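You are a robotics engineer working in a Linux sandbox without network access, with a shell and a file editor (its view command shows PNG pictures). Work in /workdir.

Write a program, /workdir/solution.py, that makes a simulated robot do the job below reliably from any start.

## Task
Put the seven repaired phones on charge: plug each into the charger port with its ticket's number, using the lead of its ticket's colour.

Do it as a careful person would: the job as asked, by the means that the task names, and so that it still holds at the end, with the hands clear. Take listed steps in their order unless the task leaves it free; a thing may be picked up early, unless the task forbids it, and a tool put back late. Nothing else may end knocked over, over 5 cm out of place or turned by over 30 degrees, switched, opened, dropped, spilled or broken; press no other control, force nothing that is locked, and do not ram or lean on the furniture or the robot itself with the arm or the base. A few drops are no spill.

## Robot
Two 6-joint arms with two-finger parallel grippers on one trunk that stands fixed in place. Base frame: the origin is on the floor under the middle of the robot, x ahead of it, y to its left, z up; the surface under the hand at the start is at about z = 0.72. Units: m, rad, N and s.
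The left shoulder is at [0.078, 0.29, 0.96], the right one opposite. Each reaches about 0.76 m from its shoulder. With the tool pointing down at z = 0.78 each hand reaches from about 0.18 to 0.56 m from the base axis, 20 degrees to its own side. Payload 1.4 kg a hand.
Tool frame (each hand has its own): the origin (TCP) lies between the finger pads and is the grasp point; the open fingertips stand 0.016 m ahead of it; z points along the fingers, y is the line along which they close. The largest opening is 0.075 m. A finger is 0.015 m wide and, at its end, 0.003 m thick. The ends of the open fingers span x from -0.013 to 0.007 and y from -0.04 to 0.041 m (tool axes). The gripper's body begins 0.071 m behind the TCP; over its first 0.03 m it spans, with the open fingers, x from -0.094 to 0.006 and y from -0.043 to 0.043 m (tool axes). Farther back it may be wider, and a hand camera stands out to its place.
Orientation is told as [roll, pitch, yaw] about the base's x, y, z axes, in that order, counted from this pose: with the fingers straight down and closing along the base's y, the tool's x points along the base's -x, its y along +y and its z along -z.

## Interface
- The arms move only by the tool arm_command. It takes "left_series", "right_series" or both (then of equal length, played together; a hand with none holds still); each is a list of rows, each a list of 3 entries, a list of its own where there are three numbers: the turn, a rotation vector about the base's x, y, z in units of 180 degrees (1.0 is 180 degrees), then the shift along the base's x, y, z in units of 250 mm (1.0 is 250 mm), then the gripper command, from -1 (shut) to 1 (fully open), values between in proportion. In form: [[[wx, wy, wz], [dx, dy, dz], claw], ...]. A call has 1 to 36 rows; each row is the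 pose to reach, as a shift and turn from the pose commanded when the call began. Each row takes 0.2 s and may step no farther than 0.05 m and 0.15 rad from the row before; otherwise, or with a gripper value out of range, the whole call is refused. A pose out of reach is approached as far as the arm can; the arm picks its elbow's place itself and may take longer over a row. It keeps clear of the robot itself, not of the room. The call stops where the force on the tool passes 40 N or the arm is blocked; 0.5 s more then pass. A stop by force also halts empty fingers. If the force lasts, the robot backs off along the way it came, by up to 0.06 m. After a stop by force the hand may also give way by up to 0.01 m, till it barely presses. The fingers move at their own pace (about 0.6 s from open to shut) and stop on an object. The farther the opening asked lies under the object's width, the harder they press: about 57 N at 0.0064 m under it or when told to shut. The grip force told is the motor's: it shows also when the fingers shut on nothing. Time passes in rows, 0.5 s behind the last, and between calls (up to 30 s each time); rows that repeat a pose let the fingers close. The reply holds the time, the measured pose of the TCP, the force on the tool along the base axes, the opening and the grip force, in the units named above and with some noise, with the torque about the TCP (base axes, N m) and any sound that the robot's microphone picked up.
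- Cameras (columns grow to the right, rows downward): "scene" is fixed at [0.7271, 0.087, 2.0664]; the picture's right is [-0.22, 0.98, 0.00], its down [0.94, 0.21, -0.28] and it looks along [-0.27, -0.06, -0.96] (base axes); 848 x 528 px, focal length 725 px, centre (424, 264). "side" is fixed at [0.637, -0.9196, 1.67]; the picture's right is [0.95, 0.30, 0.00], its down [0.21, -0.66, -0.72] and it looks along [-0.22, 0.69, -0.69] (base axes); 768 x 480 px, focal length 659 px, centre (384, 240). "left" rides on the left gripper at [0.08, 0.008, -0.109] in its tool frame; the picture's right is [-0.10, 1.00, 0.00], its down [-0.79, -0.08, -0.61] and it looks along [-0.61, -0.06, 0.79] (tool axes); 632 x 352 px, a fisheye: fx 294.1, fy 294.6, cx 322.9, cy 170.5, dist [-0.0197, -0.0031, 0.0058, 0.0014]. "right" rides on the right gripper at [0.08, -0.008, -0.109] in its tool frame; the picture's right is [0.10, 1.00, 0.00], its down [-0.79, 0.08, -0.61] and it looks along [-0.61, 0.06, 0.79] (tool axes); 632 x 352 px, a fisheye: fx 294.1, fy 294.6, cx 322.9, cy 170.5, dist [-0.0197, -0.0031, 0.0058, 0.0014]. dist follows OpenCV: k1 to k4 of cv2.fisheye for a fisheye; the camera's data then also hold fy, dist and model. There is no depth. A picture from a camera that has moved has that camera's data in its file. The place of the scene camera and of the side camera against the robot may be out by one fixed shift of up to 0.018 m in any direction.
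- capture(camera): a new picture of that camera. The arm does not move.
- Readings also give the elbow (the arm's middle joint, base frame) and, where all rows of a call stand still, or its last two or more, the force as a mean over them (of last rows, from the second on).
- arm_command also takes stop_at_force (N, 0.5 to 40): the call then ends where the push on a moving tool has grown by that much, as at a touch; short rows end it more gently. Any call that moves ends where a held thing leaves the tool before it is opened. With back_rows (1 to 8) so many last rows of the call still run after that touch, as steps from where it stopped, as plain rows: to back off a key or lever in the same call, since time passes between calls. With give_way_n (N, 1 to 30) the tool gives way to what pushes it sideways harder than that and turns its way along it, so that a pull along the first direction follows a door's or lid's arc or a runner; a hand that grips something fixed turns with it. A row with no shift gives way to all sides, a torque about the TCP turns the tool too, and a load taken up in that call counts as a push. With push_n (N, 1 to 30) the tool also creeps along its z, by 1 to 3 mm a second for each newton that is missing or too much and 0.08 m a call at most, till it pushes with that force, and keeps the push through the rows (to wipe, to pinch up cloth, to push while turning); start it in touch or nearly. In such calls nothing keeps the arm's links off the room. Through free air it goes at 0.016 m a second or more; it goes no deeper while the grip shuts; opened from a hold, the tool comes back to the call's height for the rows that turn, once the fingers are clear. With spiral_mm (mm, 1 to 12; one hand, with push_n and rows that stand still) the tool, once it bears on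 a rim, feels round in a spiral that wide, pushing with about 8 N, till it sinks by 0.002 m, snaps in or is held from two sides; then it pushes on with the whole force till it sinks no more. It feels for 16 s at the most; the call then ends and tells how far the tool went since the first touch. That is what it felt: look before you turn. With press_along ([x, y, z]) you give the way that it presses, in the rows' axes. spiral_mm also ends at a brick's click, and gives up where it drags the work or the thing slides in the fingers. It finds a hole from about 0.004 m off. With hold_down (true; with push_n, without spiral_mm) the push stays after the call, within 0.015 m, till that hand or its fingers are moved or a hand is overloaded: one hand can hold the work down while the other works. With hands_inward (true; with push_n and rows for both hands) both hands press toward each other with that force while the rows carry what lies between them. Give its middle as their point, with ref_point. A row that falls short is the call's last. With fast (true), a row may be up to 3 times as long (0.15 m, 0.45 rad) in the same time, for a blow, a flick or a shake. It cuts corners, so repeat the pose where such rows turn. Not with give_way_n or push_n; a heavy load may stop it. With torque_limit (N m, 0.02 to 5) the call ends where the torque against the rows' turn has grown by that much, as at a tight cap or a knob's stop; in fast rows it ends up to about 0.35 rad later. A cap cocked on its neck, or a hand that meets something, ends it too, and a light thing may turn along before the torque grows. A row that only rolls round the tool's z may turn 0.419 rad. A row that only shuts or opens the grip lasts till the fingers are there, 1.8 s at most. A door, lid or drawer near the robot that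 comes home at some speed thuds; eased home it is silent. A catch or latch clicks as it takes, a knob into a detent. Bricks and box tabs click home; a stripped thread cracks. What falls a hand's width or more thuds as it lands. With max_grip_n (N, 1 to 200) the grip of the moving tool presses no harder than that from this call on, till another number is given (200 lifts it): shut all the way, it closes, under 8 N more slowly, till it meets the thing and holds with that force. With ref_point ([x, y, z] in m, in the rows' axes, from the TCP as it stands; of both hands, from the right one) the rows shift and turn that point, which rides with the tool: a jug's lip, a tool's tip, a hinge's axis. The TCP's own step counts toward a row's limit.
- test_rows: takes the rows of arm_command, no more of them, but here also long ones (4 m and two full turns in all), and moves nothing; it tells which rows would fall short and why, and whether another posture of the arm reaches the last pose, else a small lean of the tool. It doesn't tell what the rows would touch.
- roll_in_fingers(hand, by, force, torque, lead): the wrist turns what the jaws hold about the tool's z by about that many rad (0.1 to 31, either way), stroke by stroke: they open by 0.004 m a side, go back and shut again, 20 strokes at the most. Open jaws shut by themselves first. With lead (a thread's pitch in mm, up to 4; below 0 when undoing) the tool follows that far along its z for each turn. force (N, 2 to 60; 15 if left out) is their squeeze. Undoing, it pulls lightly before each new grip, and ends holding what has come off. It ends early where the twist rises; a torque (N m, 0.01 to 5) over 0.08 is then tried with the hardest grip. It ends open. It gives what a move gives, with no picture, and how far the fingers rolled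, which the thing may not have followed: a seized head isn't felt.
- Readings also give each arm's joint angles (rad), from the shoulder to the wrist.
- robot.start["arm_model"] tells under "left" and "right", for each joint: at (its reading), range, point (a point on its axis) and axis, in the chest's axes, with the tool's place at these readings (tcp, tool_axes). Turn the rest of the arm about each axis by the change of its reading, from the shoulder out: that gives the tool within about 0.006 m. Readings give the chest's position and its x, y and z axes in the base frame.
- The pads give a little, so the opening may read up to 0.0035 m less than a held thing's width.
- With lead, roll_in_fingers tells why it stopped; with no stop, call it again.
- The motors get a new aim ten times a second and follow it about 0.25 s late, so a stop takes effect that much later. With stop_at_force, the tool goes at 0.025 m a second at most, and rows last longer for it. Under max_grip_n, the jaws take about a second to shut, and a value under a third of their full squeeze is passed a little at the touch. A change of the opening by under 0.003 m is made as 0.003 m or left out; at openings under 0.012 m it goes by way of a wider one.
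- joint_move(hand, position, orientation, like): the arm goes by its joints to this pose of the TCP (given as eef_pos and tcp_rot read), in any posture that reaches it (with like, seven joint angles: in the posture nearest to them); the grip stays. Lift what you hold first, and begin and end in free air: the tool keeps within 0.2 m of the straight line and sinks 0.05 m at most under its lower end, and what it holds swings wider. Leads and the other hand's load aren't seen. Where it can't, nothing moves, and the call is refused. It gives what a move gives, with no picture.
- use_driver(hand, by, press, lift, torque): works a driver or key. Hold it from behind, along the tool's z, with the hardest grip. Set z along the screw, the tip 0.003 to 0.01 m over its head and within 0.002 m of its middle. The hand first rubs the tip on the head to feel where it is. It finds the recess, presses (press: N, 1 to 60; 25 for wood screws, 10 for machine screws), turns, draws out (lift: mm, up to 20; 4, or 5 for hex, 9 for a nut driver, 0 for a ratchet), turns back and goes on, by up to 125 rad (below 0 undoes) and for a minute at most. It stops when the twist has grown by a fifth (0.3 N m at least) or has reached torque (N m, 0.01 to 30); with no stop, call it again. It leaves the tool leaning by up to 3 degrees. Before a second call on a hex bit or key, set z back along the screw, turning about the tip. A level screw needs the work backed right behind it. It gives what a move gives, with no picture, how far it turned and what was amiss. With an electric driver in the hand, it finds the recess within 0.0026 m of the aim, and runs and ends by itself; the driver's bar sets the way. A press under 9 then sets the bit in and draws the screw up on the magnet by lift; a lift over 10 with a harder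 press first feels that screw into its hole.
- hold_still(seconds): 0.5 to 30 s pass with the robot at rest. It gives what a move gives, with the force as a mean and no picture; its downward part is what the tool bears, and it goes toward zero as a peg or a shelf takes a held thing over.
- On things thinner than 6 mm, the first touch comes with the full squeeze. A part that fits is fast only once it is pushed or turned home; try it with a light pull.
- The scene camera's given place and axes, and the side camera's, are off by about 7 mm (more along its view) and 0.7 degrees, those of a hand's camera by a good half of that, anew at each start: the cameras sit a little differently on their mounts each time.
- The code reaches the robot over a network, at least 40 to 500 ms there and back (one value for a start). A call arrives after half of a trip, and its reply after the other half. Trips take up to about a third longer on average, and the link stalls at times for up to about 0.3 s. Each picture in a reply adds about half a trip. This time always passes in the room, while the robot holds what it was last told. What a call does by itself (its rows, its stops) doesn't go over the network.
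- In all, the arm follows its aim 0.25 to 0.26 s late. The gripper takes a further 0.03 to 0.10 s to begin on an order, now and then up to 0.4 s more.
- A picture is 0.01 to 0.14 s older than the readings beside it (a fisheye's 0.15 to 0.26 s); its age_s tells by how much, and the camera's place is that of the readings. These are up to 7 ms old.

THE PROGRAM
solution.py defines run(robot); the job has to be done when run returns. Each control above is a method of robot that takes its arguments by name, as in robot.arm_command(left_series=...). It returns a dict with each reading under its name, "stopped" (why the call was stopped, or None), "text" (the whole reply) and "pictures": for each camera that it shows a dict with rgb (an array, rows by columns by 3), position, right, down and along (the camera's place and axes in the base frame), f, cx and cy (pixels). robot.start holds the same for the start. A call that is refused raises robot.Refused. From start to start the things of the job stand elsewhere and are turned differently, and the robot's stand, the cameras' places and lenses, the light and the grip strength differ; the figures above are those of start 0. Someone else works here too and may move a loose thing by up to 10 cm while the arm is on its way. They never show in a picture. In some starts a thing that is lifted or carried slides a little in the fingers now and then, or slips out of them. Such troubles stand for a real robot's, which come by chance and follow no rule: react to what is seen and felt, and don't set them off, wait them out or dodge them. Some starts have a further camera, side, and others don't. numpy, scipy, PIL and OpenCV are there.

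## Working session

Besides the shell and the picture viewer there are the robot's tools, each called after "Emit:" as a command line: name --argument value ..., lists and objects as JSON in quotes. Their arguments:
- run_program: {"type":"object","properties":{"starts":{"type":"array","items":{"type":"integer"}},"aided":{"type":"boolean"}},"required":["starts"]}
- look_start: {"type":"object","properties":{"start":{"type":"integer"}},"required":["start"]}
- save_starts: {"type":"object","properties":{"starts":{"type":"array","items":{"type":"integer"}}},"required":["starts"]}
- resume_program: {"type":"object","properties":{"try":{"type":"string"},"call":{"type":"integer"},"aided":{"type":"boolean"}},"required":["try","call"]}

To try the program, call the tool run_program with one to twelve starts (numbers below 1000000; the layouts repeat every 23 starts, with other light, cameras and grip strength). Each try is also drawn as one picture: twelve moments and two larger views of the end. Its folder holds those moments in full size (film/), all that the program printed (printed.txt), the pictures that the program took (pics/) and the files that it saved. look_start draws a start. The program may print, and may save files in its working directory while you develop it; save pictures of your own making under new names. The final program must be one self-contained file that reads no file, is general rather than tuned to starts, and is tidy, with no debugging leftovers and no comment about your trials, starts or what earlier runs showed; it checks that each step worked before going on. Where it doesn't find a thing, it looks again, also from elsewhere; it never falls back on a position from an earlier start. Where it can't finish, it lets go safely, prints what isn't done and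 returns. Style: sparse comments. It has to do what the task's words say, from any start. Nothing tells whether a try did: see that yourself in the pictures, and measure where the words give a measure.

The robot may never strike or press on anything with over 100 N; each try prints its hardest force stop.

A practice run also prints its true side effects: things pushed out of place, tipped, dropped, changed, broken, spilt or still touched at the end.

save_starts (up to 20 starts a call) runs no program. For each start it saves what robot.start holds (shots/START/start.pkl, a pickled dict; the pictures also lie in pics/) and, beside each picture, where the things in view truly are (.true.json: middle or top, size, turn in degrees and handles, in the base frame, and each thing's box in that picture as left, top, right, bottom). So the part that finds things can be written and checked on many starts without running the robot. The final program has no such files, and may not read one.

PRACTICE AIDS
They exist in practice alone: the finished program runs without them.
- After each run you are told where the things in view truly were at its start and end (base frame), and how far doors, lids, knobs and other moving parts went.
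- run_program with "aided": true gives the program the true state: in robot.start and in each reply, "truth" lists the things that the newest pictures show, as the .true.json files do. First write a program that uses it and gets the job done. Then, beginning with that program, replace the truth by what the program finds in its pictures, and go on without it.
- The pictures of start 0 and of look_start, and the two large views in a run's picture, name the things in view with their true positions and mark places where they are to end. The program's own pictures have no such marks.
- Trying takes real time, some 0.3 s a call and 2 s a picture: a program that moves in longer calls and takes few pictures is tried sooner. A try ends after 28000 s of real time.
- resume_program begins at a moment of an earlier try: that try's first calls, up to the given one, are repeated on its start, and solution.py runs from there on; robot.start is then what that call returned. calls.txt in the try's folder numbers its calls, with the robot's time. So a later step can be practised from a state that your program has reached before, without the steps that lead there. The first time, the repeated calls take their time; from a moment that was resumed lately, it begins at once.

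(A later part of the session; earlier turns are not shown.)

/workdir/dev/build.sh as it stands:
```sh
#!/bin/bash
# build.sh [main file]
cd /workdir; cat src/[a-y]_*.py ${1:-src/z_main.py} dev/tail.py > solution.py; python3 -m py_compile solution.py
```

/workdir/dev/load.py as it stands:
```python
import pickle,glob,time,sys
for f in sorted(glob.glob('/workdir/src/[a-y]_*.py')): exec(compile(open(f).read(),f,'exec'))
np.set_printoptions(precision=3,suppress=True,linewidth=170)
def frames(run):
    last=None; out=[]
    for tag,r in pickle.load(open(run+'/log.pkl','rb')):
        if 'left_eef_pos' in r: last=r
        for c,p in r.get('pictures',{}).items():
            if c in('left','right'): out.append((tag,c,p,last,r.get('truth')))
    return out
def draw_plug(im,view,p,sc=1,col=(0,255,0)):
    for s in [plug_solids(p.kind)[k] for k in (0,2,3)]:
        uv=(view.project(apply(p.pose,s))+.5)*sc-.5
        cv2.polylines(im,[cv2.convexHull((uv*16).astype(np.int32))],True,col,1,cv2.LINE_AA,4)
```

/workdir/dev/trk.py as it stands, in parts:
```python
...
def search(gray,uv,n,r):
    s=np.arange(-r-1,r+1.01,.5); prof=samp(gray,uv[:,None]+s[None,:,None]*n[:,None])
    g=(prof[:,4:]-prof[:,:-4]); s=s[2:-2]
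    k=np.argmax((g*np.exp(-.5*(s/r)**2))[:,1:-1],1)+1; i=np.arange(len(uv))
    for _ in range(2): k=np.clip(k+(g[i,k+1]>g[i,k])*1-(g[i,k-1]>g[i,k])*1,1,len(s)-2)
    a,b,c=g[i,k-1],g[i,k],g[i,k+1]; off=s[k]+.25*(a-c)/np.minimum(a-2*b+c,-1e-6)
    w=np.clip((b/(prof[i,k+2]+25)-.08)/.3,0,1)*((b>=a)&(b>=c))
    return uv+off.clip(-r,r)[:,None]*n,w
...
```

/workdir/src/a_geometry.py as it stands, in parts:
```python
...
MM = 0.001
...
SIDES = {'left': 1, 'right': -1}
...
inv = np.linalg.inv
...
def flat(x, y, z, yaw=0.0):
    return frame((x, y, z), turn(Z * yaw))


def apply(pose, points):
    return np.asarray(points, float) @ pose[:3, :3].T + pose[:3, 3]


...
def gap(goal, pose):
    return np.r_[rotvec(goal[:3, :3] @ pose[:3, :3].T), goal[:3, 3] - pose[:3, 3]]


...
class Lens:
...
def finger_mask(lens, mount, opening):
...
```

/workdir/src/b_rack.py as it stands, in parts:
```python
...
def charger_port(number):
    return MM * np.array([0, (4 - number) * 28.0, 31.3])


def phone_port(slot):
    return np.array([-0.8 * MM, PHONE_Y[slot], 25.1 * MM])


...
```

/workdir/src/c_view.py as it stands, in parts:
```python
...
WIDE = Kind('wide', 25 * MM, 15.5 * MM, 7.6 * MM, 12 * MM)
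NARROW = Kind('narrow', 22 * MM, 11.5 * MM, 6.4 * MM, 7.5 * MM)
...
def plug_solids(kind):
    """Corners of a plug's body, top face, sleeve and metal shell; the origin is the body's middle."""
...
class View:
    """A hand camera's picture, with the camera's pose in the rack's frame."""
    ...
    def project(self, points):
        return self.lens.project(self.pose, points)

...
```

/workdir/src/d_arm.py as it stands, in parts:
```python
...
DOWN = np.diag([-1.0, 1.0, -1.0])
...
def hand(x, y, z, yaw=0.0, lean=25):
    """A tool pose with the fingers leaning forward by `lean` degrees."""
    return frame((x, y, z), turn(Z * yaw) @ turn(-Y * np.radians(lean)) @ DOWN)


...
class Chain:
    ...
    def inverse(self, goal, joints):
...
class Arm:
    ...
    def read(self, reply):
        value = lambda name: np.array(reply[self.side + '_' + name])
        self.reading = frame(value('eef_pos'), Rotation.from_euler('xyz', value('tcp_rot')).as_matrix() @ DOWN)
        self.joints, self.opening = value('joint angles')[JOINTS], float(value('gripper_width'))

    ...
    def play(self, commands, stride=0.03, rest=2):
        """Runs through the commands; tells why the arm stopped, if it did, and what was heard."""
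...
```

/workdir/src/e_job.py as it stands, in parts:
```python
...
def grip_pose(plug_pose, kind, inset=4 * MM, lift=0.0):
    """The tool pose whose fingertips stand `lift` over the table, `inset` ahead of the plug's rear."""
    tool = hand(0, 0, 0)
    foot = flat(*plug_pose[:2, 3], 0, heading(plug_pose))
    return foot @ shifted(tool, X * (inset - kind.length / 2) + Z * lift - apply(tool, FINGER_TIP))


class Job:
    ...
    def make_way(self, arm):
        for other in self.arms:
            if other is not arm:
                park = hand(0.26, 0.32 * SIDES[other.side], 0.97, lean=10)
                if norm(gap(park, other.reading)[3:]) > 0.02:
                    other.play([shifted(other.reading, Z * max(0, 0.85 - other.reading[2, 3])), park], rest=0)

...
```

```bash
cd /workdir; for s in 5 10; do echo == $s; grep -v -e "^18 " -e "mount" runs/012_start$s/notes.txt | grep -v " look "; done; ls runs/012_start0 runs/012_start0/pics | head -50; cat dev/mont.py dev/zoom.py
```

```text
== 5
2 rack 284 0.9759
4 rack 251 0.9127
20 plug yellow wide [ -97.6 -135.5]mm 18.38 0.01387 0.9966 2
20 plug yellow narrow [ -92.2 -185.2]mm 16.64 0.01508 0.9929 2
23 down [-2.87 -0.01  0.89 -0.02 -0.69  0.54] 0.01387
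25 held 0.0109 -0.4752 [-2.31 -0.78 13.43] [  0.     0.   -31.69   0.06  -0.79   0.  ] 0.0113 0.7905
30 free [-4.68  0.24  0.04] [245.7  78.4  97.7]mm
31 free [-4.57  0.4  -0.25] [-119.5   70.4  100.4]mm
32 free [-5.   -0.07 -0.14] [  46.9  -91.4 -229.3]mm
33 free [-4.49  0.61  0.57] [-162.7  -99.4  -98. ]mm
36 peck 3 0 [2.46 3.42 1.05] [2.03 3.5  0.15] 
38 peck 0 3 [2.33 0.33 4.19] [2.03 0.24 3.21] 
40 peck 0 -3 [ 2.74 -0.01 -1.04] [ 2.81 -0.24 -0.34] 
42 peck 2 0 [2.48 1.62 0.69] [ 2.33  1.71 -0.37] 
44 peck -2 0 [ 1.79 -2.46  0.24] [ 3.23 -2.13 -0.25] 
46 push 10 [ 4.67 -1.65 -0.4 ] 
47 push 14 [ 8.39 -1.7   0.03] heard: snap
54 plug white wide [-105.3  -26.2]mm 22.04 0.03439 1 2
54 plug white narrow [-85.8 -69.5]mm 22.45 0.03755 0.9958 2
57 down [ 0.36  0.59  2.8   0.25 -0.76  1.02] 0.06599
59 held 0.0148 0.3257 [-5.01 -1.1  14.92] [  0.     0.   -32.7    1.71  -0.5    0.  ] 0.1069 0.839
64 free [-3.47  0.77  0.91] [-286.9  340.5  421.7]mm
65 free [-3.36  0.79  1.76] [-282.2  235.5  -96.9]mm
66 free [-2.92  0.47  0.16] [247.2 -35.9 -86.1]mm
67 free [-4.28 -0.84 -3.26] [ 203.  -265.3  -55.4]mm
70 peck 3 0 [3.1  2.95 2.34] [ 3.14  3.09 -0.3 ] 
72 push 10 [ 3.13  2.68 -1.28] 
73 push 14 [ 3.4   2.28 -2.02] 
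74 push 18 [ 3.53  2.3  -1.45] 
82 plug red wide [-128.3  408.4]mm -13.52 0.01473 1 2
82 plug red narrow [-138.5  361.3]mm -13.79 0.01209 0.9958 2
85 down [-1.35 -1.2   2.78 -0.01  0.16  1.94] 0.0165
87 held 0.0107 1.036 [-1.93 -0.23 14.99] [  0.     0.   -11.68   0.11  -0.25   0.  ] 0.01399 0.8206
92 free [-3.53  0.68  0.29] [-68.7 270.5  23.7]mm
93 free [-3.24 -0.28 -0.01] [ 45.4 -71.4  71.1]mm
94 free [-3.25 -0.17 -0.08] [  46.5 -186.    69.7]mm
95 free [-3.75 -0.57 -0.51] [ 170.7  -66.3 -280.1]mm
98 peck 3 0 [4.71 2.61 1.4 ] [4.3  2.92 0.9 ] 
100 push 10 [4.43 1.59 0.11] 
101 push 14 [ 4.27  2.   -0.72] 
102 push 18 [ 4.5   1.91 -2.43] 
== 10
2 rack 277 0.9928
4 rack 275 0.945
20 plug yellow wide [ -87.9 -164.2]mm -10.22 0.0116 1 2
20 plug yellow narrow [-106.4 -205.7]mm -19.26 0.02231 1 2
23 down [-7.67 -4.59 -5.51  1.82 -1.22  1.25] 0.01734
25 held 0.0109 -0.6443 [-0.35 -0.92 12.38] [  0.     0.   -34.24  -2.55  -0.09   0.  ] 0.01359 0.7757
30 free [-4.94  1.9  -0.03] [-130.9  184.  -267.2]mm
31 free [-3.9  -0.3  -0.48] [ -31.4 -159.4  182.4]mm
32 free [-4.21 -1.04 -0.85] [  69.8 -101.4   58.1]mm
33 free [-6.42 -1.05 -1.51] [  72.3 -215.6   58.7]mm
36 peck 3 0 [2.89 3.46 3.35] [2.72 3.51 0.75] 
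38 peck 0 3 [2.84 2.   4.87] [2.29 2.45 4.53] 
40 peck 0 -3 [ 2.98  1.33 -0.26] [ 2.69  1.34 -0.7 ] 
42 peck 2 0 [2.77 3.7  2.82] [2.56 3.68 2.01] 
44 peck -2 0 [3.22 0.29 1.8 ] [2.94 0.31 1.47] 
46 peck 0 2 [2.68 1.19 5.11] [2.45 0.28 3.6 ] 
48 peck 0 -2 [ 3.13  0.49 -0.12] [ 2.93  0.43 -0.44] 
50 peck 1 0 [2.85 1.7  1.82] [2.54 1.78 1.42] 
52 peck 0 1 [2.69 1.37 4.42] [2.91 1.02 2.5 ] 
54 peck 0 0 [2.71 0.88 4.1 ] [2.43 1.82 1.65] 
56 peck -1 0 [2.76 0.09 1.78] [ 2.56 -0.    1.24] 
58 peck 0 -1 [3.15 0.31 0.28] [ 2.97  0.25 -0.27] 
60 push 10 [ 2.58  1.28 -0.6 ] 
61 push 14 [ 2.8   1.05 -0.5 ] 
62 push 18 [ 2.61  1.09 -0.67] 
69 plug white wide [-87.4 -62.9]mm 13.93 0.04145 0.9965 2
69 plug white narrow [ -76.8 -107. ]mm 6.855 0.04386 1 2
72 down [-2.93 -0.67  3.19  1.    0.88  1.45] 0.1201
74 held 0.0147 -0.5398 [-3.16 -1.71 13.17] [  0.     0.   -67.43  -0.56  -1.9    0.  ] 0.1924 0.7982
79 free [-3.38  2.25  0.83] [-108.4  291.2 -252.3]mm
80 free [-1.97  0.1   0.75] [  3.8   5.9 312.8]mm
81 free [-2.97 -0.61 -0.9 ] [270.1 -95.   33.6]mm
82 free [-4.73 -1.28 -2.5 ] [ 272.  -268.7  146.9]mm
85 peck 3 0 [2.77 4.44 3.94] [ 2.79  3.98 -0.06] 
87 peck 0 3 [2.98 1.59 6.62] [3.02 1.38 2.59] 
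89 push 10 [2.18 2.28 2.7 ] 
90 push 14 [2.31 1.75 2.03] 
91 push 18 [2.78 0.99 0.77] 
99 plug red wide [-81.  392.2]mm 28.26 0.02943 0.9988 2
99 plug red narrow [-60.1 349.4]mm 18.79 0.01615 0.9991 2
102 down [ 2.01  5.7   0.51 -0.34 -0.46  1.42] 0.0224
104 held 0.0109 -0.06578 [-2.19  0.54 13.88] [ 0.    0.   31.88 -0.26  0.49  0.  ] 0.02271 0.8071
109 free [-5.11  0.05 -0.28] [  19.9 -209.8    4. ]mm
110 free [-4.77 -0.68 -0.69] [-81.6 -32.2 129.1]mm
111 free [-4.32 -0.17 -0.36] [ 24.5 199.6 293.4]mm
112 free [-3.37 -1.31  1.44] [130.6  16.  109.8]mm
115 peck 3 0 [2.36 2.13 0.5 ] [3.56 2.2  0.38] 
117 push 10 [5.29 0.67 0.46] 
118 push 14 [8.66 0.45 0.65] heard: snap
runs/012_start0:
calls.txt
film
film.png
notes.pkl
notes.txt
pics
printed.txt
solution.py

runs/012_start0/pics:
000_left.json
000_left.png
000_right.json
000_right.png
000_scene.json
000_scene.png
000_side.json
000_side.png
002_left.json
002_left.png
004_right.json
004_right.png
008_left.json
008_left.png
010_left.json
010_left.png
013_left.json
013_left.png
017_right.json
017_right.png
019_right.json
019_right.png
022_right.json
022_right.png
025_right.json
025_right.png
027_right.json
027_right.png
031_right.json
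031_right.png
033_right.json
033_right.png
035_right.json
035_right.png
042_right.json
042_right.png
051_right.json
051_right.png
055_right.json
import sys,cv2,numpy as np
# usage: mont.py out scale cols [crop x0,y0,x1,y1] files...
out,scale,cols=sys.argv[1],float(sys.argv[2]),int(sys.argv[3]); a=sys.argv[4:]
crop=None
if a[0].count(',')==3: crop=[int(x) for x in a[0].split(',')]; a=a[1:]
ims=[]
for f in a:
    im=cv2.imread(f)
    if crop: im=im[crop[1]:crop[3],crop[0]:crop[2]]
    im=cv2.resize(im,None,fx=scale,fy=scale,interpolation=cv2.INTER_CUBIC if scale>1 else cv2.INTER_AREA)
    cv2.putText(im,f.split('/')[-1][:-4],(3,14),0,0.5,(0,255,255),1)
    ims.append(im)
h=max(i.shape[0] for i in ims); w=max(i.shape[1] for i in ims)
ims=[cv2.copyMakeBorder(i,0,h-i.shape[0],0,w-i.shape[1],0) for i in ims]
while len(ims)%cols: ims.append(ims[0]*0)
cv2.imwrite(out,np.vstack([np.hstack(ims[k:k+cols]) for k in range(0,len(ims),cols)]))
import sys,cv2,numpy as np
def zoom(f,crop,sc,gamma=1.0,step=10):
    im=cv2.imread(f); x0,y0,x1,y1=crop
    im=cv2.resize(im[y0:y1,x0:x1],None,fx=sc,fy=sc,interpolation=cv2.INTER_CUBIC)
    im=(255*(im/255.)**gamma).astype(np.uint8)
    for x in range((x0//step+1)*step,x1,step):
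        X=int((x-x0+.5)*sc); cv2.line(im,(X,0),(X,6),(0,255,255),1)
        if x%(2*step)==0: cv2.putText(im,str(x),(X-12,18),0,0.4,(0,255,255),1)
    for y in range((y0//step+1)*step,y1,step):
        Y=int((y-y0+.5)*sc); cv2.line(im,(0,Y),(6,Y),(0,255,255),1); cv2.putText(im,str(y),(8,Y+4),0,0.4,(0,255,255),1)
    return im
if __name__=='__main__':
    out=sys.argv[1]; sc=float(sys.argv[2]); g=float(sys.argv[3]); a=sys.argv[4:]
    ims=[zoom(a[i],[int(x) for x in a[i+1].split(',')],sc,g) for i in range(0,len(a),2)]
    w=max(i.shape[1] for i in ims)
    cv2.imwrite(out,np.vstack([cv2.copyMakeBorder(i,0,2,0,w-i.shape[1],0) for i in ims]))
```

```bash
cd /workdir; cat > dev/vn.py <<'EOF'
# vn.py run out scale cols w h calls...   : crops of looks round the fingertips with the model drawn in
import sys,json
exec(open('/workdir/dev/load.py').read())
def lens_of(run,side):
    j=json.load(open(run+'/pics/000_%s.json'%side)); j['rgb']=np.zeros((352,632,3),np.uint8); return Lens(j)
def views_of(run):
    L={s:lens_of(run,s) for s in SIDES}; out={}
    for r in pickle.load(open(run+'/notes.pkl','rb')):
        if 'jpg' in r:
            r['rgb']=cv2.imdecode(r['jpg'],1); r['lens']=L[r['side']]; out[r['call']]=r
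    return out
def view_of(r): return View(r['lens'],r['rgb'],r['pose'],finger_mask(r['lens'],r['mount'],r['opening']))
KINDS={'wide':WIDE,'narrow':NARROW}
def crop(r,sc,w,h,draw=True,at=None,gamma=.8):
    lens=r['lens']; c=lens.project(r['mount'],MM*np.array([-8,0,26.])) if at is None else at
    x0,y0=int(np.clip(c[0]-w/2,0,632-w)),int(np.clip(c[1]-h/2,0,352-h))
    im=cv2.resize(r['rgb'][y0:y0+h,x0:x0+w,::-1].copy(),None,fx=sc,fy=sc,interpolation=cv2.INTER_CUBIC)
    im=(255*(im/255.)**gamma).astype(np.uint8)
    P=lambda p:((lens.project(r['pose'],p)-[x0,y0]+.5)*sc-.5)
    if draw:
        if r['held']:
            tool=r['pose']@inv(r['mount']); k=KINDS[r['held'][1]]
            for s in [plug_solids(k)[i] for i in (1,3)]:
                cv2.polylines(im,[cv2.convexHull((P(apply(tool@r['held'][2],s))*16).astype(np.int32))],True,(255,0,255),1,cv2.LINE_AA,4)
        for k in range(7):
            for m,a,b in ((charger_port(k+1),6.75,2.87),(phone_port(k),4.3,1.2)):
                cv2.polylines(im,[(P(m+MM*np.array([(0,a,b),(0,-a,b),(0,-a,-b),(0,a,-b)]))*16).astype(np.int32)],True,(0,255,0),1,cv2.LINE_AA,4)
    cv2.putText(im,str(r['call']),(3,14),0,.5,(0,255,255),1)
    return im
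def tile(ims,cols):
    while len(ims)%cols: ims.append(ims[0]*0)
    return np.vstack([np.hstack(ims[k:k+cols]) for k in range(0,len(ims),cols)])
if __name__=='__main__':
    out,sc,cols,w,h=sys.argv[1],float(sys.argv[2]),int(sys.argv[3]),int(sys.argv[4]),int(sys.argv[5]); ims=[]
    for a in sys.argv[6:]:
        if a.startswith('runs'): V=views_of(a); continue
        ims.append(crop(V[int(a.rstrip('n'))],sc,w,h,not a.endswith('n')))
    cv2.imwrite(out,tile(ims,cols))
EOF
python3 dev/vn.py v/a.png 4 4 100 120 runs/012_start0 25 34 34n 44 55 64 64n 71 && echo ok; grep -n "look" runs/012_start5/notes.txt | awk '{print $1}' | cut -d: -f2 | tr '\n' ' '; echo;  grep -n "look" runs/012_start10/notes.txt | awk '{print $1}' | cut -d: -f2 | tr '\n' ' '
```

```text
ok
7 9 11 14 16 18 20 22 25 27 29 34 45 48 52 54 56 59 61 63 68 71 75 79 82 84 87 89 91 96 99 103 107 
7 9 11 14 16 18 20 22 25 27 29 34 59 63 67 69 71 74 76 78 83 88 92 96 99 101 104 106 108 113 116 119 123 
```

View /workdir/v/a.png

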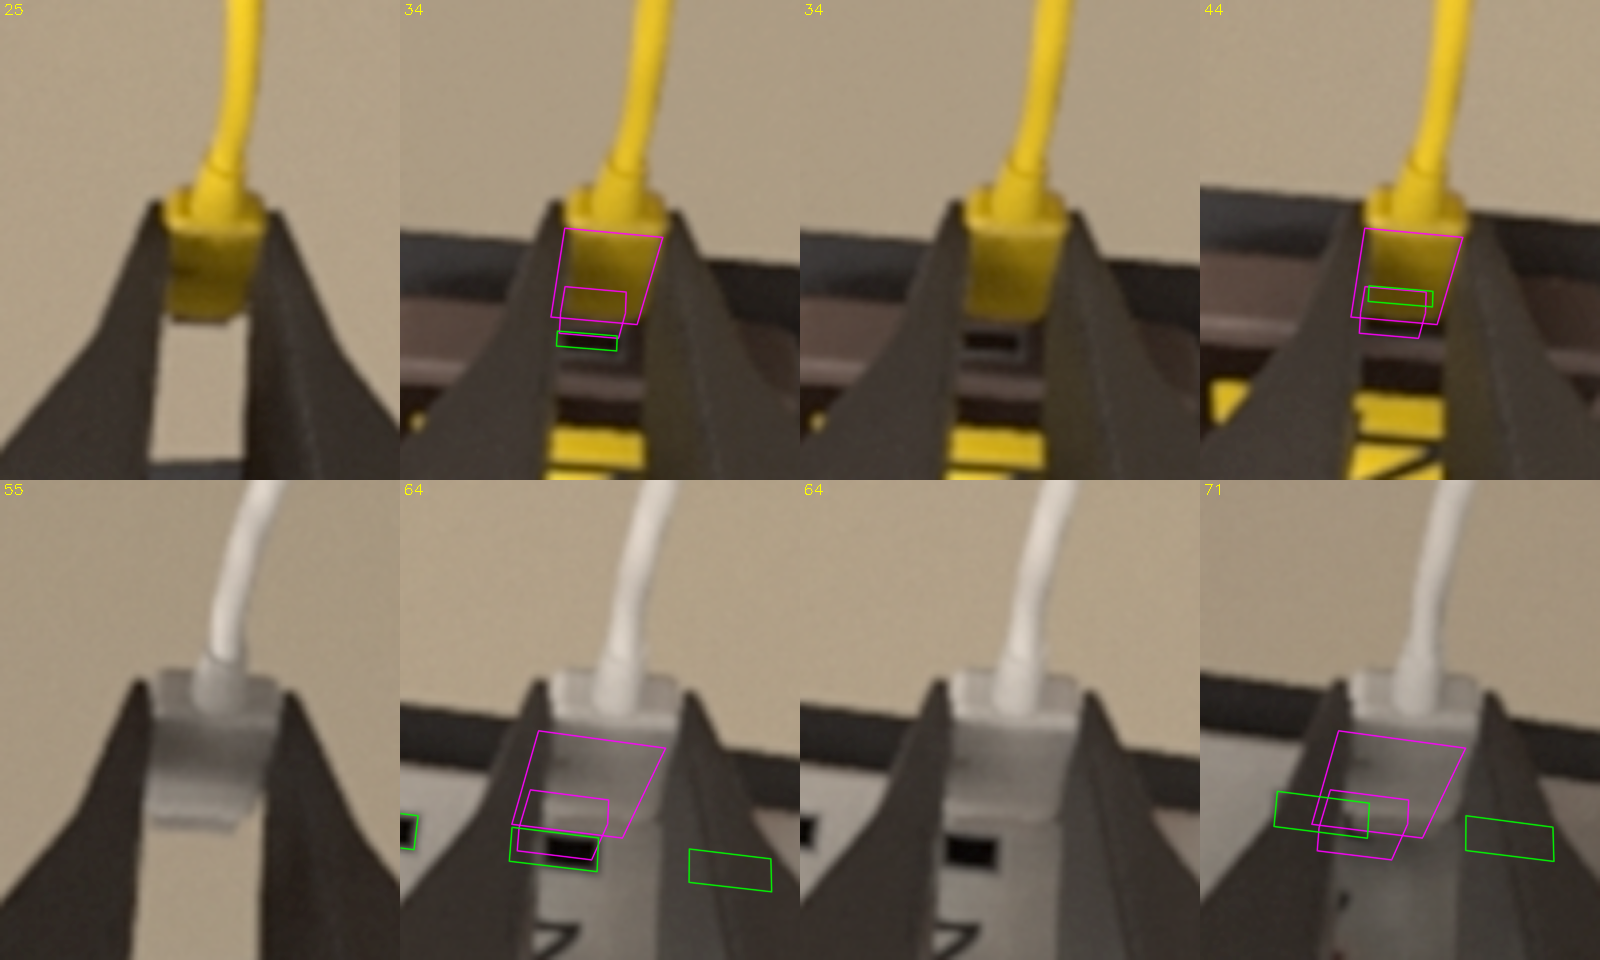

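```bash
cd /workdir; sed -n 84,100p runs/012_start0/calls.txt | cut -c1-260; tail -2 runs/012_start0/calls.txt | cut -c1-200; cat runs/012_start*/printed.txt | cut -c1-300; python3 dev/mont.py v/a.png 1 2 $(ls runs/012_start0/pics/*_left.png | sed -n '6,9p')
```

```text
84 137.5 s arm_command
85 137.7 s capture
86 139.6 s arm_command
87 139.8 s capture
88 141.8 s arm_command
89 143.5 s arm_command
90 145.3 s arm_command
91 147.0 s arm_command
92 147.2 s capture
93 149.8 s arm_command
94 152.7 s arm_command
95 152.9 s capture
96 156.9 s arm_command
97 161.3 s arm_command
98 166.4 s arm_command
99 166.7 s capture
100 168.8 s arm_command
102 171.9 s arm_command
103 172.1 s capture
real 184 s
real 299 s
real 231 s
```

```bash
cd /workdir; cat > dev/q1.py <<'EOF'
exec(open('/workdir/dev/vn.py').read().split("if __name__")[0])
V=views_of('runs/012_start0')
for c in (78,80,83):
    r=V[c]; t=r['pose']@inv(r['mount']); print(c,t[:3,3],(r['rack']@t)[:3,3], np.degrees(Rotation.from_matrix(t[:3,:3]@DOWN).as_euler('xyz')))
cv2.imwrite('v/a.png',np.hstack([V[c]['rgb'][...,::-1] for c in (80,83)]))
st=pickle.load(open('shots/0/start.pkl','rb'))
ch=Chain(st['arm_model']['left'],np.array(st['chest position']))
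print(ch.limits,ch.home,ch.points,ch.axes)
g=V[80]['rack']@grip_pose(flat(-.1718,.3706,0,np.radians(-7)),NARROW)
print(g); print(ch.inverse(g,ch.home))
for c in (78,80,83):
    r=V[c]; print(ch.inverse(r['rack']@r['pose']@inv(r['mount']),ch.home))
EOF
python3 dev/q1.py
```

```text
78 [-0.211  0.377  0.08 ] [0.283 0.32  0.799] [  0.151 -24.559  -7.519]
80 [-0.206  0.376  0.075] [0.288 0.319 0.794] [ -0.229 -23.856  -7.248]
83 [-0.204  0.377  0.074] [0.29  0.319 0.794] [ -0.254 -23.791  -7.324]
[[-2.583  3.019]
 [-1.536  2.059]
 [ 0.035  3.054]
 [-1.536  1.536]
 [ 0.035  3.107]
 [-2.059  2.059]] [0.497 0.195 1.648 1.294 1.575 0.495] [[0.06  0.3   0.919]
 [0.077 0.29  0.96 ]
 [0.122 0.266 1.219]
 [0.344 0.146 1.211]
 [0.379 0.127 1.137]
 [0.345 0.146 1.102]] [[ 0.     0.    -1.   ]
 [ 0.477  0.879  0.   ]
 [ 0.477  0.879  0.   ]
 [ 0.477  0.879  0.   ]
 [ 0.879 -0.477  0.004]
 [-0.005 -0.002  1.   ]]
[[-0.901  0.112  0.42   0.314]
 [ 0.102  0.994 -0.048  0.314]
 [-0.423  0.    -0.906  0.734]
 [ 0.     0.     0.     1.   ]]
(array([-0.08 ,  0.347,  2.694, -0.328,  1.49 , -0.175]), np.float64(6.403651085260692e-06))
(array([-0.118, -0.089,  2.736,  0.077,  1.475, -0.218]), np.float64(9.456165535515895e-09))
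(array([-0.113, -0.039,  2.713,  0.061,  1.474, -0.211]), np.float64(7.542103068508578e-09))
(array([-0.113, -0.03 ,  2.708,  0.06 ,  1.474, -0.212]), np.float64(7.0411244566984035e-09))
```

```bash
cd /workdir; cat > dev/x2.py <<'EOF'

def run(robot):
    job=Job(robot); arm=job.arms[0]; out=open('reach.txt','w')
    def test(*poses):
        steps=[gap(p,arm.commanded) for p in poses]
        rep=robot.test_rows(left_series=[[list(s[:3]/np.pi),list(s[3:]/.25),1.0] for s in steps]); return rep['text']
    arm.play([hand(.283,.32,.82,-.12)]); print(arm.reading[:3,3],arm.joints,file=out)
    print(test(hand(.283,.32,.785,-.12),hand(.314,.314,.75,-.12),hand(.314,.314,.74,-.12)),file=out)
    arm.play([hand(.283,.32,.785,-.12)]); print(robot.last['text'],file=out)
    arm.play([hand(.314,.314,.755,-.12)]); print(robot.last['text'],file=out)
    arm.play([hand(.38,.3,.85)])
    for y in (.45,.38,.3,.2,.1,0,-.08):
        for x in (.22,.25,.28,.31,.34):
            print('##',x,y,test(hand(x,y,.80),hand(x,y,.735)).replace('\n',' | ')[:420],file=out)
EOF
dev/build.sh dev/x2.py
```

```text
(no output)
```

Emit:
run_program --starts '[0]' --aided true

```text
start 0: the program ran to its end; ended at 15 s after 40 calls; force stops 0; side effects: none; picture: runs/013_start0/film.png
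truly, at the start (base frame, m): green lead middle [0.288, 0.076, 0.723]; wide green plug middle [0.422, 0.114, 0.724], turned -84.0 degrees; narrow green plug middle [0.404, 0.071, 0.723], turned -79.0 degrees; red lead middle [0.22, 0.374, 0.722]; wide red plug middle [0.358, 0.35, 0.724], turned -112.0 degrees; narrow red plug middle [0.318, 0.309, 0.724], turned -98.0 degrees; white lead middle [0.3, -0.048, 0.723]; wide white plug middle [0.419, -0.081, 0.724], turned -115.0 degrees; narrow white plug middle [0.407, -0.126, 0.723], turned -119.0 degrees; purple lead middle [0.265, -0.359, 0.722]; wide purple plug middle [0.383, -0.308, 0.724], turned -77.0 degrees; narrow purple plug middle [0.394, -0.355, 0.723], turned -77.0 degrees; yellow lead middle [0.309, -0.175, 0.722]; wide yellow plug middle [0.438, -0.183, 0.724], turned -104.0 degrees; narrow yellow plug middle [0.426, -0.229, 0.723], turned -104.0 degrees; blue lead middle [0.286, 0.268, 0.723]
truly, at the end (base frame, m): green lead middle [0.288, 0.076, 0.723]; wide green plug middle [0.422, 0.114, 0.724], turned -84.0 degrees; narrow green plug middle [0.404, 0.071, 0.723], turned -79.0 degrees; red lead middle [0.22, 0.374, 0.722]; wide red plug middle [0.358, 0.35, 0.724], turned -112.0 degrees; narrow red plug middle [0.318, 0.309, 0.724], turned -98.0 degrees; white lead middle [0.3, -0.048, 0.723]; wide white plug middle [0.419, -0.081, 0.724], turned -115.0 degrees; narrow white plug middle [0.407, -0.126, 0.723], turned -119.0 degrees; purple lead middle [0.265, -0.359, 0.722]; wide purple plug middle [0.383, -0.308, 0.724], turned -77.0 degrees; narrow purple plug middle [0.394, -0.355, 0.723], turned -77.0 degrees; yellow lead middle [0.309, -0.175, 0.722]; wide yellow plug middle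 [0.438, -0.183, 0.724], turned -104.0 degrees; narrow yellow plug middle [0.426, -0.229, 0.723], turned -104.0 degrees; blue lead middle [0.286, 0.268, 0.723]
real 8 s
```

```bash
cd /workdir; cut -c1-330 runs/013_start0/reach.txt | grep -v -e "^right_" -e "^chest" | head -90
```

```text
[0.29 0.32 0.82] [-0.11 -0.19  2.69  0.2   1.48 -0.22]
left hand would fall short: row 1, 2, 3 (row 1: the arm would meet the robot's body; short by 0.017 m and 0.0 rad; another posture of the arm reaches the last pose)
clock: 4.1
left_eef_pos: [0.2826, 0.3197, 0.8042]
left_tcp_rot: [0.002, -0.435, -0.12]
left_ft_force: [-0.4, -0.8, 0.4]
left_wrist_torque: [0.03, 0.05, 0.0]
left_gripper_width: 0.075
left_grip_force: 0.0
left_joint angles: [-0.119, -0.122, 0.0, 2.733, 0.106, 1.473, -0.216]
left_elbow: [0.048, 0.2989, 1.222]
left hand out of reach, approached as far as the arm can: row 2 (row 2: the arm would meet the robot's body; short by 0.018 m and 0.0 rad)
left joints allow a turn about the tool's z of: [1.92, -2.269]
clock: 5.0
left_eef_pos: [0.2825, 0.3197, 0.8042]
left_tcp_rot: [0.002, -0.435, -0.12]
left_ft_force: [-0.2, -0.9, 1.4]
left_wrist_torque: [0.01, 0.07, 0.03]
left_gripper_width: 0.075
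left_grip_force: 0.1
left_joint angles: [-0.119, -0.122, 0.0, 2.733, 0.106, 1.473, -0.218]
left_elbow: [0.048, 0.2989, 1.222]
left hand out of reach, approached as far as the arm can: row 1 (row 1: the arm would meet the robot's body; short by 0.022 m and 0.0 rad)
left joints allow a turn about the tool's z of: [1.92, -2.269]
## 0.22 0.45 left hand would fall short: row 2 (row 2: the arm would meet the robot's body; short by 0.041 m and 0.0 rad; no clear posture reaches the last pose from here; it does with the tool turned by [0.0, 0.262, 0.0] rad about the base axes)
## 0.25 0.45 every row is in reach
## 0.28 0.45 every row is in reach
## 0.31 0.45 every row is in reach
## 0.34 0.45 every row is in reach
## 0.22 0.38 left hand would fall short: row 2 (row 2: the arm would meet the robot's body; short by 0.053 m and 0.0 rad; no clear posture reaches the last pose from here; it does with the tool turned by [-0.332, 0.367, -0.157] rad about the base axes)
## 0.25 0.38 left hand would fall short: row 2 (row 2: the arm would meet the robot's body; short by 0.041 m and 0.0 rad; no clear posture reaches the last pose from here; it does with the tool turned by [0.0, 0.262, 0.0] rad about the base axes)
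## 0.28 0.38 left hand would fall short: row 2 (row 2: the arm would meet the robot's body; short by 0.021 m and 0.0 rad; no clear posture reaches the last pose from here; it does with the tool turned by [0.0, 0.262, 0.0] rad about the base axes)
## 0.31 0.38 left hand would fall short: row 2 (row 2: the arm would meet the robot's body; short by 0.021 m and 0.0 rad; no clear posture reaches the last pose from here; it does with the tool turned by [-0.175, 0.192, -0.07] rad about the base axes)
## 0.34 0.38 left hand would fall short: row 2 (row 2: the arm would meet the robot's body; short by 0.008 m and 0.0 rad; another posture of the arm reaches the last pose)
## 0.22 0.3 left hand would fall short: row 1, 2 (row 1: the arm would meet the robot's body; short by 0.086 m and 0.0 rad; no clear posture reaches the last pose from here)
## 0.25 0.3 left hand would fall short: row 1, 2 (row 1: the arm would meet the robot's body; short by 0.054 m and 0.0 rad; no clear posture reaches the last pose from here; it does with the tool turned by [-0.332, 0.367, -0.157] rad about the base axes)
## 0.28 0.3 left hand would fall short: row 1, 2 (row 1: the arm would meet the robot's body; short by 0.015 m and 0.0 rad; no clear posture reaches the last pose from here; it does with the tool turned by [0.0, 0.262, 0.0] rad about the base axes)
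## 0.31 0.3 left hand would fall short: row 2 (row 2: the arm would meet the robot's body; short by 0.02 m and 0.0 rad; no clear posture reaches the last pose from here; it does with the tool turned by [-0.175, 0.192, -0.07] rad about the base axes)
## 0.34 0.3 left hand would fall short: row 2 (row 2: the arm would meet the robot's body; short by 0.005 m and 0.0 rad; another posture of the arm reaches the last pose)
## 0.22 0.2 left hand would fall short: row 1, 2 (row 1: the arm would meet the robot's body; short by 0.091 m and 0.0 rad; no clear posture reaches the last pose from here; it does with the tool turned by [0.0, 0.524, 0.0] rad about the base axes)
## 0.25 0.2 left hand would fall short: row 2 (row 2: the arm would meet the robot's body; short by 0.046 m and 0.0 rad; no clear posture reaches the last pose from here; it does with the tool turned by [0.0, 0.262, 0.0] rad about the base axes)
## 0.28 0.2 left hand would fall short: row 2 (row 2: the arm would meet the robot's body; short by 0.021 m and 0.0 rad; no clear posture reaches the last pose from here; it does with the tool turned by [0.0, 0.262, 0.0] rad about the base axes)
## 0.31 0.2 left hand would fall short: row 2 (row 2: the arm would meet the robot's body; short by 0.021 m and 0.0 rad; no clear posture reaches the last pose from here; it does with the tool turned by [-0.175, 0.192, -0.07] rad about the base axes)
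## 0.34 0.2 left hand would fall short: row 2 (row 2: the arm would meet the robot's body; short by 0.008 m and 0.0 rad; another posture of the arm reaches the last pose)
## 0.22 0.1 left hand would fall short: row 2 (row 2: the arm would meet the robot's body; short by 0.041 m and 0.0 rad; no clear posture reaches the last pose from here; it does with the tool turned by [0.0, 0.262, 0.0] rad about the base axes)
## 0.25 0.1 left hand would fall short: row 2 (row 2: the arm would meet the robot's body; short by 0.02 m and 0.0 rad; no clear posture reaches the last pose from here; it does with the tool turned by [0.0, 0.262, 0.0] rad about the base axes)
## 0.28 0.1 left hand would fall short: row 2 (row 2: the arm would meet the robot's body; short by 0.02 m and 0.0 rad; no clear posture reaches the last pose from here; it does with the tool turned by [0.0, 0.262, 0.0] rad about the base axes)
## 0.31 0.1 left hand would fall short: row 2 (row 2: the arm would meet the robot's body; short by 0.02 m and 0.0 rad; no clear posture reaches the last pose from here; it does with the tool turned by [-0.175, 0.192, -0.07] rad about the base axes)
## 0.34 0.1 left hand would fall short: row 2 (row 2: the arm would meet the robot's body; short by 0.008 m and 0.0 rad; another posture of the arm reaches the last pose)
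## 0.22 0 left hand would fall short: row 2 (row 2: the arm would meet the robot's body; short by 0.039 m and 0.0 rad; no clear posture reaches the last pose from here; it does with the tool turned by [0.0, 0.262, 0.0] rad about the base axes)
## 0.25 0 left hand would fall short: row 2 (row 2: the arm would meet the robot's body; short by 0.02 m and 0.0 rad; no clear posture reaches the last pose from here; it does with the tool turned by [0.0, 0.262, 0.0] rad about the base axes)
## 0.28 0 left hand would fall short: row 2 (row 2: the arm would meet the robot's body; short by 0.02 m and 0.0 rad; no clear posture reaches the last pose from here; it does with the tool turned by [0.175, 0.192, 0.07] rad about the base axes)
## 0.31 0 left hand would fall short: row 1, 2 (row 1: the arm would meet the other arm; short by 0.044 m and 0.0 rad; no clear posture reaches the last pose from here; it does with the tool turned by [-0.332, 0.367, -0.157] rad about the base axes)
## 0.34 0 left hand would fall short: row 1, 2 (row 1: the arm would meet the other arm; short by 0.049 m and 0.0 rad; no clear posture reaches the last pose from here; it does with the tool turned by [-0.244, 0.0, -0.105] rad about the base axes)
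## 0.22 -0.08 left hand would fall short: row 2 (row 2: the arm would meet the robot's body; short by 0.038 m and 0.0 rad; no clear posture reaches the last pose from here; it does with the tool turned by [0.0, 0.262, 0.0] rad about the base axes)
## 0.25 -0.08 left hand would fall short: row 1, 2 (row 1: the arm would meet the other arm; short by 0.069 m and 0.0 rad; no clear posture reaches the last pose from here; it does with the tool turned by [0.0, 0.262, 0.0] rad about the base axes)
## 0.28 -0.08 left hand would fall short: row 1, 2 (row 1: the arm would meet the other arm; short by 0.121 m and 0.0 rad; no clear posture reaches the last pose from here)
## 0.31 -0.08 left hand would fall short: row 1, 2 (row 1: the arm would meet the other arm; short by 0.128 m and 0.0 rad; no clear posture reaches the last pose from here)
## 0.34 -0.08 left hand would fall short: row 1, 2 (row 1: the arm would meet the other arm; short by 0.125 m and 0.0 rad; no clear posture reaches the last pose from here)
```

```bash
cd /workdir; cat > dev/x2.py <<'EOF'

import re
def run(robot):
    job=Job(robot); arm=job.arms[0]; out=open('reach.txt','w'); job.make_way(arm)
    def test(*poses):
        steps=[gap(p,arm.commanded) for p in poses]
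        rep=robot.test_rows(left_series=[[list(s[:3]/np.pi),list(s[3:]/.25),1.0] for s in steps]); return rep['text']
    arm.play([hand(.40,.25,.82)])
    for z in (.733,.765):
      for yaw in (-40,0,40):
        for lean in (25,20,15,10,0):
            row=[]
            for y in (.45,.38,.3,.2,.1,0,-.08):
                xs=np.arange(.40,.19,-.006)
                t=test(*[hand(x,y,z,np.radians(yaw),lean) for x in xs]); m=re.search(r'row (\d+)',t); w=re.search(r'\(row \d+: ([^;]*)',t)
                row.append('%3d%s'%(xs[int(m.group(1))-1]*1e3,'b' if 'body' in w.group(1) else 'o' if 'other' in w.group(1) else '?') if m else '  - ')
            print(z,yaw,lean,*row,file=out)
EOF
dev/build.sh dev/x2.py; python3 - <<'EOF'
import json,glob,numpy as np
for s in range(23):
    T={}
    for f in glob.glob('/workdir/shots/%d/**/*.true.json'%s,recursive=True):
        j=json.load(open(f)); j=j if isinstance(j,list) else j.get('things',j)
        for t in j:
            if 'plug' in t['name']: T[t['name']]=t
    print(s,' '.join('%s%s %d,%d'%(n[0],n.split()[1][0],t['middle'][0]*1e3,t['middle'][1]*1e3) for n,t in sorted(T.items()) if t['middle'][0]<.37))
EOF
```

```text
Traceback (most recent call last):
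  File "<stdin>", line 8, in <module>
  File "<stdin>", line 8, in <genexpr>
KeyError: 'middle'
```

Emit:
run_program --starts '[0]' --aided true

```text
start 0: the program ran to its end; ended at 51 s after 212 calls; force stops 0; side effects: none; picture: runs/014_start0/film.png
truly, at the start (base frame, m): green lead middle [0.288, 0.076, 0.723]; wide green plug middle [0.422, 0.114, 0.724], turned -84.0 degrees; narrow green plug middle [0.404, 0.071, 0.723], turned -79.0 degrees; red lead middle [0.22, 0.374, 0.722]; wide red plug middle [0.358, 0.35, 0.724], turned -112.0 degrees; narrow red plug middle [0.318, 0.309, 0.724], turned -98.0 degrees; white lead middle [0.3, -0.048, 0.723]; wide white plug middle [0.419, -0.081, 0.724], turned -115.0 degrees; narrow white plug middle [0.407, -0.126, 0.723], turned -119.0 degrees; purple lead middle [0.265, -0.359, 0.722]; wide purple plug middle [0.383, -0.308, 0.724], turned -77.0 degrees; narrow purple plug middle [0.394, -0.355, 0.723], turned -77.0 degrees; yellow lead middle [0.309, -0.175, 0.722]; wide yellow plug middle [0.438, -0.183, 0.724], turned -104.0 degrees; narrow yellow plug middle [0.426, -0.229, 0.723], turned -104.0 degrees; blue lead middle [0.286, 0.268, 0.723]
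truly, at the end (base frame, m): green lead middle [0.288, 0.076, 0.723]; wide green plug middle [0.422, 0.114, 0.724], turned -84.0 degrees; narrow green plug middle [0.404, 0.071, 0.723], turned -79.0 degrees; red lead middle [0.22, 0.374, 0.722]; wide red plug middle [0.358, 0.35, 0.724], turned -112.0 degrees; narrow red plug middle [0.318, 0.309, 0.724], turned -98.0 degrees; white lead middle [0.3, -0.048, 0.723]; wide white plug middle [0.419, -0.081, 0.724], turned -115.0 degrees; narrow white plug middle [0.407, -0.126, 0.723], turned -119.0 degrees; purple lead middle [0.265, -0.359, 0.722]; wide purple plug middle [0.383, -0.308, 0.724], turned -77.0 degrees; narrow purple plug middle [0.394, -0.355, 0.723], turned -77.0 degrees; yellow lead middle [0.309, -0.175, 0.722]; wide yellow plug middle [0.438, -0.183, 0.724], turned -104.0 degrees; narrow yellow plug middle [0.426, -0.229, 0.723], turned -104.0 degrees; blue lead middle [0.286, 0.268, 0.723]
real 57 s
```

```bash
cd /workdir; cat runs/014_start0/reach.txt; f=$(find shots/0 -name "*scene*.true.json" | head -1); echo $f; head -c 700 $f
```

```text
0.733 -40 25 213b 219b 267b 267b 267b 267b 267b
0.733 -40 20 213b 219b 261b 261b 261b 261b 261b
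0.733 -40 15 213b 219b 255b 255b 255b 255b 255b
0.733 -40 10 207b 213b 249b 249b 249b 249b 249b
0.733 -40 0 201b 225b 237b 237b 237b 237b 400?
0.733 0 25 195b 303b 303b 303b 303b 303b 303b
0.733 0 20   -  297b 297b 297b 297b 297b 297b
0.733 0 15   -  291b 291b 291b 291b 291b 285b
0.733 0 10   -  279b 279b 279b 279b 279b 279b
0.733 0 0   -  261b 261b 261b 261b 261b 400?
0.733 40 25 279b 279b 279b 279b 279b 279b 279b
0.733 40 20 273b 273b 273b 273b 273b 273b 273b
0.733 40 15 267b 267b 267b 267b 267b 267b 267b
0.733 40 10 261b 261b 261b 261b 261b 261b 261b
0.733 40 0 249b 249b 249b 249b 249b 249b 249b
0.765 -40 25 225b 225b 267b 267b 267b 267b 267b
0.765 -40 20 219b 219b 261b 261b 261b 261b 261b
0.765 -40 15 213b 213b 255b 255b 255b 255b 255b
0.765 -40 10 213b 213b 243b 243b 243b 243b 243b
0.765 -40 0 201b 201b 201b 201b 201b 201b 400?
0.765 0 25 195b 303b 303b 303b 303b 303b 303b
0.765 0 20   -  297b 297b 297b 297b 297b 297b
0.765 0 15   -  285b 285b 285b 285b 285b 285b
0.765 0 10   -  267b 267b 267b 267b 267b 267b
0.765 0 0   -    -  201b   -    -    -  400?
0.765 40 25 279b 279b 279b 279b 279b 279b 279b
0.765 40 20 273b 273b 273b 273b 273b 273b 273b
0.765 40 15 267b 267b 267b 267b 267b 267b 267b
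0.765 40 10 249b 249b 249b 249b 249b 249b 249b
0.765 40 0   -  201b 201b 201b 201b 201b 201b
shots/0/pics/000_scene.true.json
{"time_s": 0.0, "things": [{"name": "green lead", "centre": [0.288, 0.076, 0.723], "corners": [[0.401, 0.112, 0.724], [0.21, 0.093, 0.722], [0.208, 0.037, 0.722], [0.386, 0.067, 0.723]], "top_z": 0.725, "box": [447, 193, 487, 296]}, {"name": "wide green plug", "centre": [0.422, 0.114, 0.724], "size": [0.016, 0.008, 0.044], "yaw": -84.0, "tilt": 90, "foot_top_z": [0.72, 0.728], "box": [469, 296, 479, 320]}, {"name": "narrow green plug", "centre": [0.404, 0.071, 0.723], "size": [0.012, 0.007, 0.038], "yaw": -79.0, "tilt": 90, "foot_top_z": [0.72, 0.727], "box": [450, 284, 457, 304]}, {"name": "red lead", "centre": [0.22, 0.374, 0.722], "corners": [[0.167, 0.434, 0.721], [0.135, 0.375, 0.72], [
```

```bash
cd /workdir; python3 - <<'EOF'
import json,glob,numpy as np
for s in range(23):
    T={}
    for f in glob.glob('/workdir/shots/%d/pics/*.true.json'%s):
        for t in json.load(open(f))['things']:
            if 'plug' in t['name']: T[t['name']]=t
    print(s,len(T),' '.join('%s%s %d,%d,%d'%(n[0],n.split()[1][0],t['centre'][0]*1e3,t['centre'][1]*1e3,t['yaw']+90) for n,t in sorted(T.items()) if t['centre'][0]<.345))
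EOF
```

```text
0 10 nr 318,309,-8
1 10 ng 327,178,16 np 308,-277,29 nr 281,400,6 wg 321,220,10 wp 284,-235,29 wr 277,448,6
2 10 
3 10 nr 304,299,-23 nw 332,-125,-6 ny 329,-237,-10 wr 323,343,-23 ww 343,-79,0 wy 337,-190,-10
4 10 
5 10 
6 10 
7 10 
8 10 
9 10 nr 305,359,-11 wg 342,154,0 wr 314,407,-11
10 10 
11 10 
12 10 np 285,-405,-12 wp 295,-358,-12 ww 342,-168,6
13 10 
14 10 
15 10 
16 10 
17 10 wp 330,-337,18 wr 324,306,32
18 10 ng 294,-51,-22 wg 311,-6,-22 wp 332,-450,17 ww 343,-239,9
19 10 
20 10 
21 10 
22 10 np 341,-391,36 nr 306,293,30 ny 343,-263,3 wp 313,-352,36 wr 275,343,39 wy 340,-215,3
```

```bash
cd /workdir; cat > dev/q1.py <<'EOF'
exec(open('/workdir/dev/vn.py').read().split("if __name__")[0])
ims=[];ch=[]
for run,cs in (('runs/012_start0',(52,55,57)),('runs/012_start5',(56,59,61)),('runs/012_start10',(71,74,76))):
    V=views_of(run)
    for c in cs:
        r=V[c]; v=view_of(r); ims.append(crop(r,3,58,100,False))
        t=v.tone; pale=(t[...,2]-t[...,0])/(t[...,2]+.05)
        ch.append(crop(dict(r,rgb=np.dstack([np.clip(pale*700+60,0,255)]*3).astype(np.uint8)),3,58,100,False,gamma=1))
cv2.imwrite('v/a.png',np.vstack([np.hstack(ims),np.hstack(ch)]))
EOF
python3 dev/q1.py
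```

```text
(no output)
```

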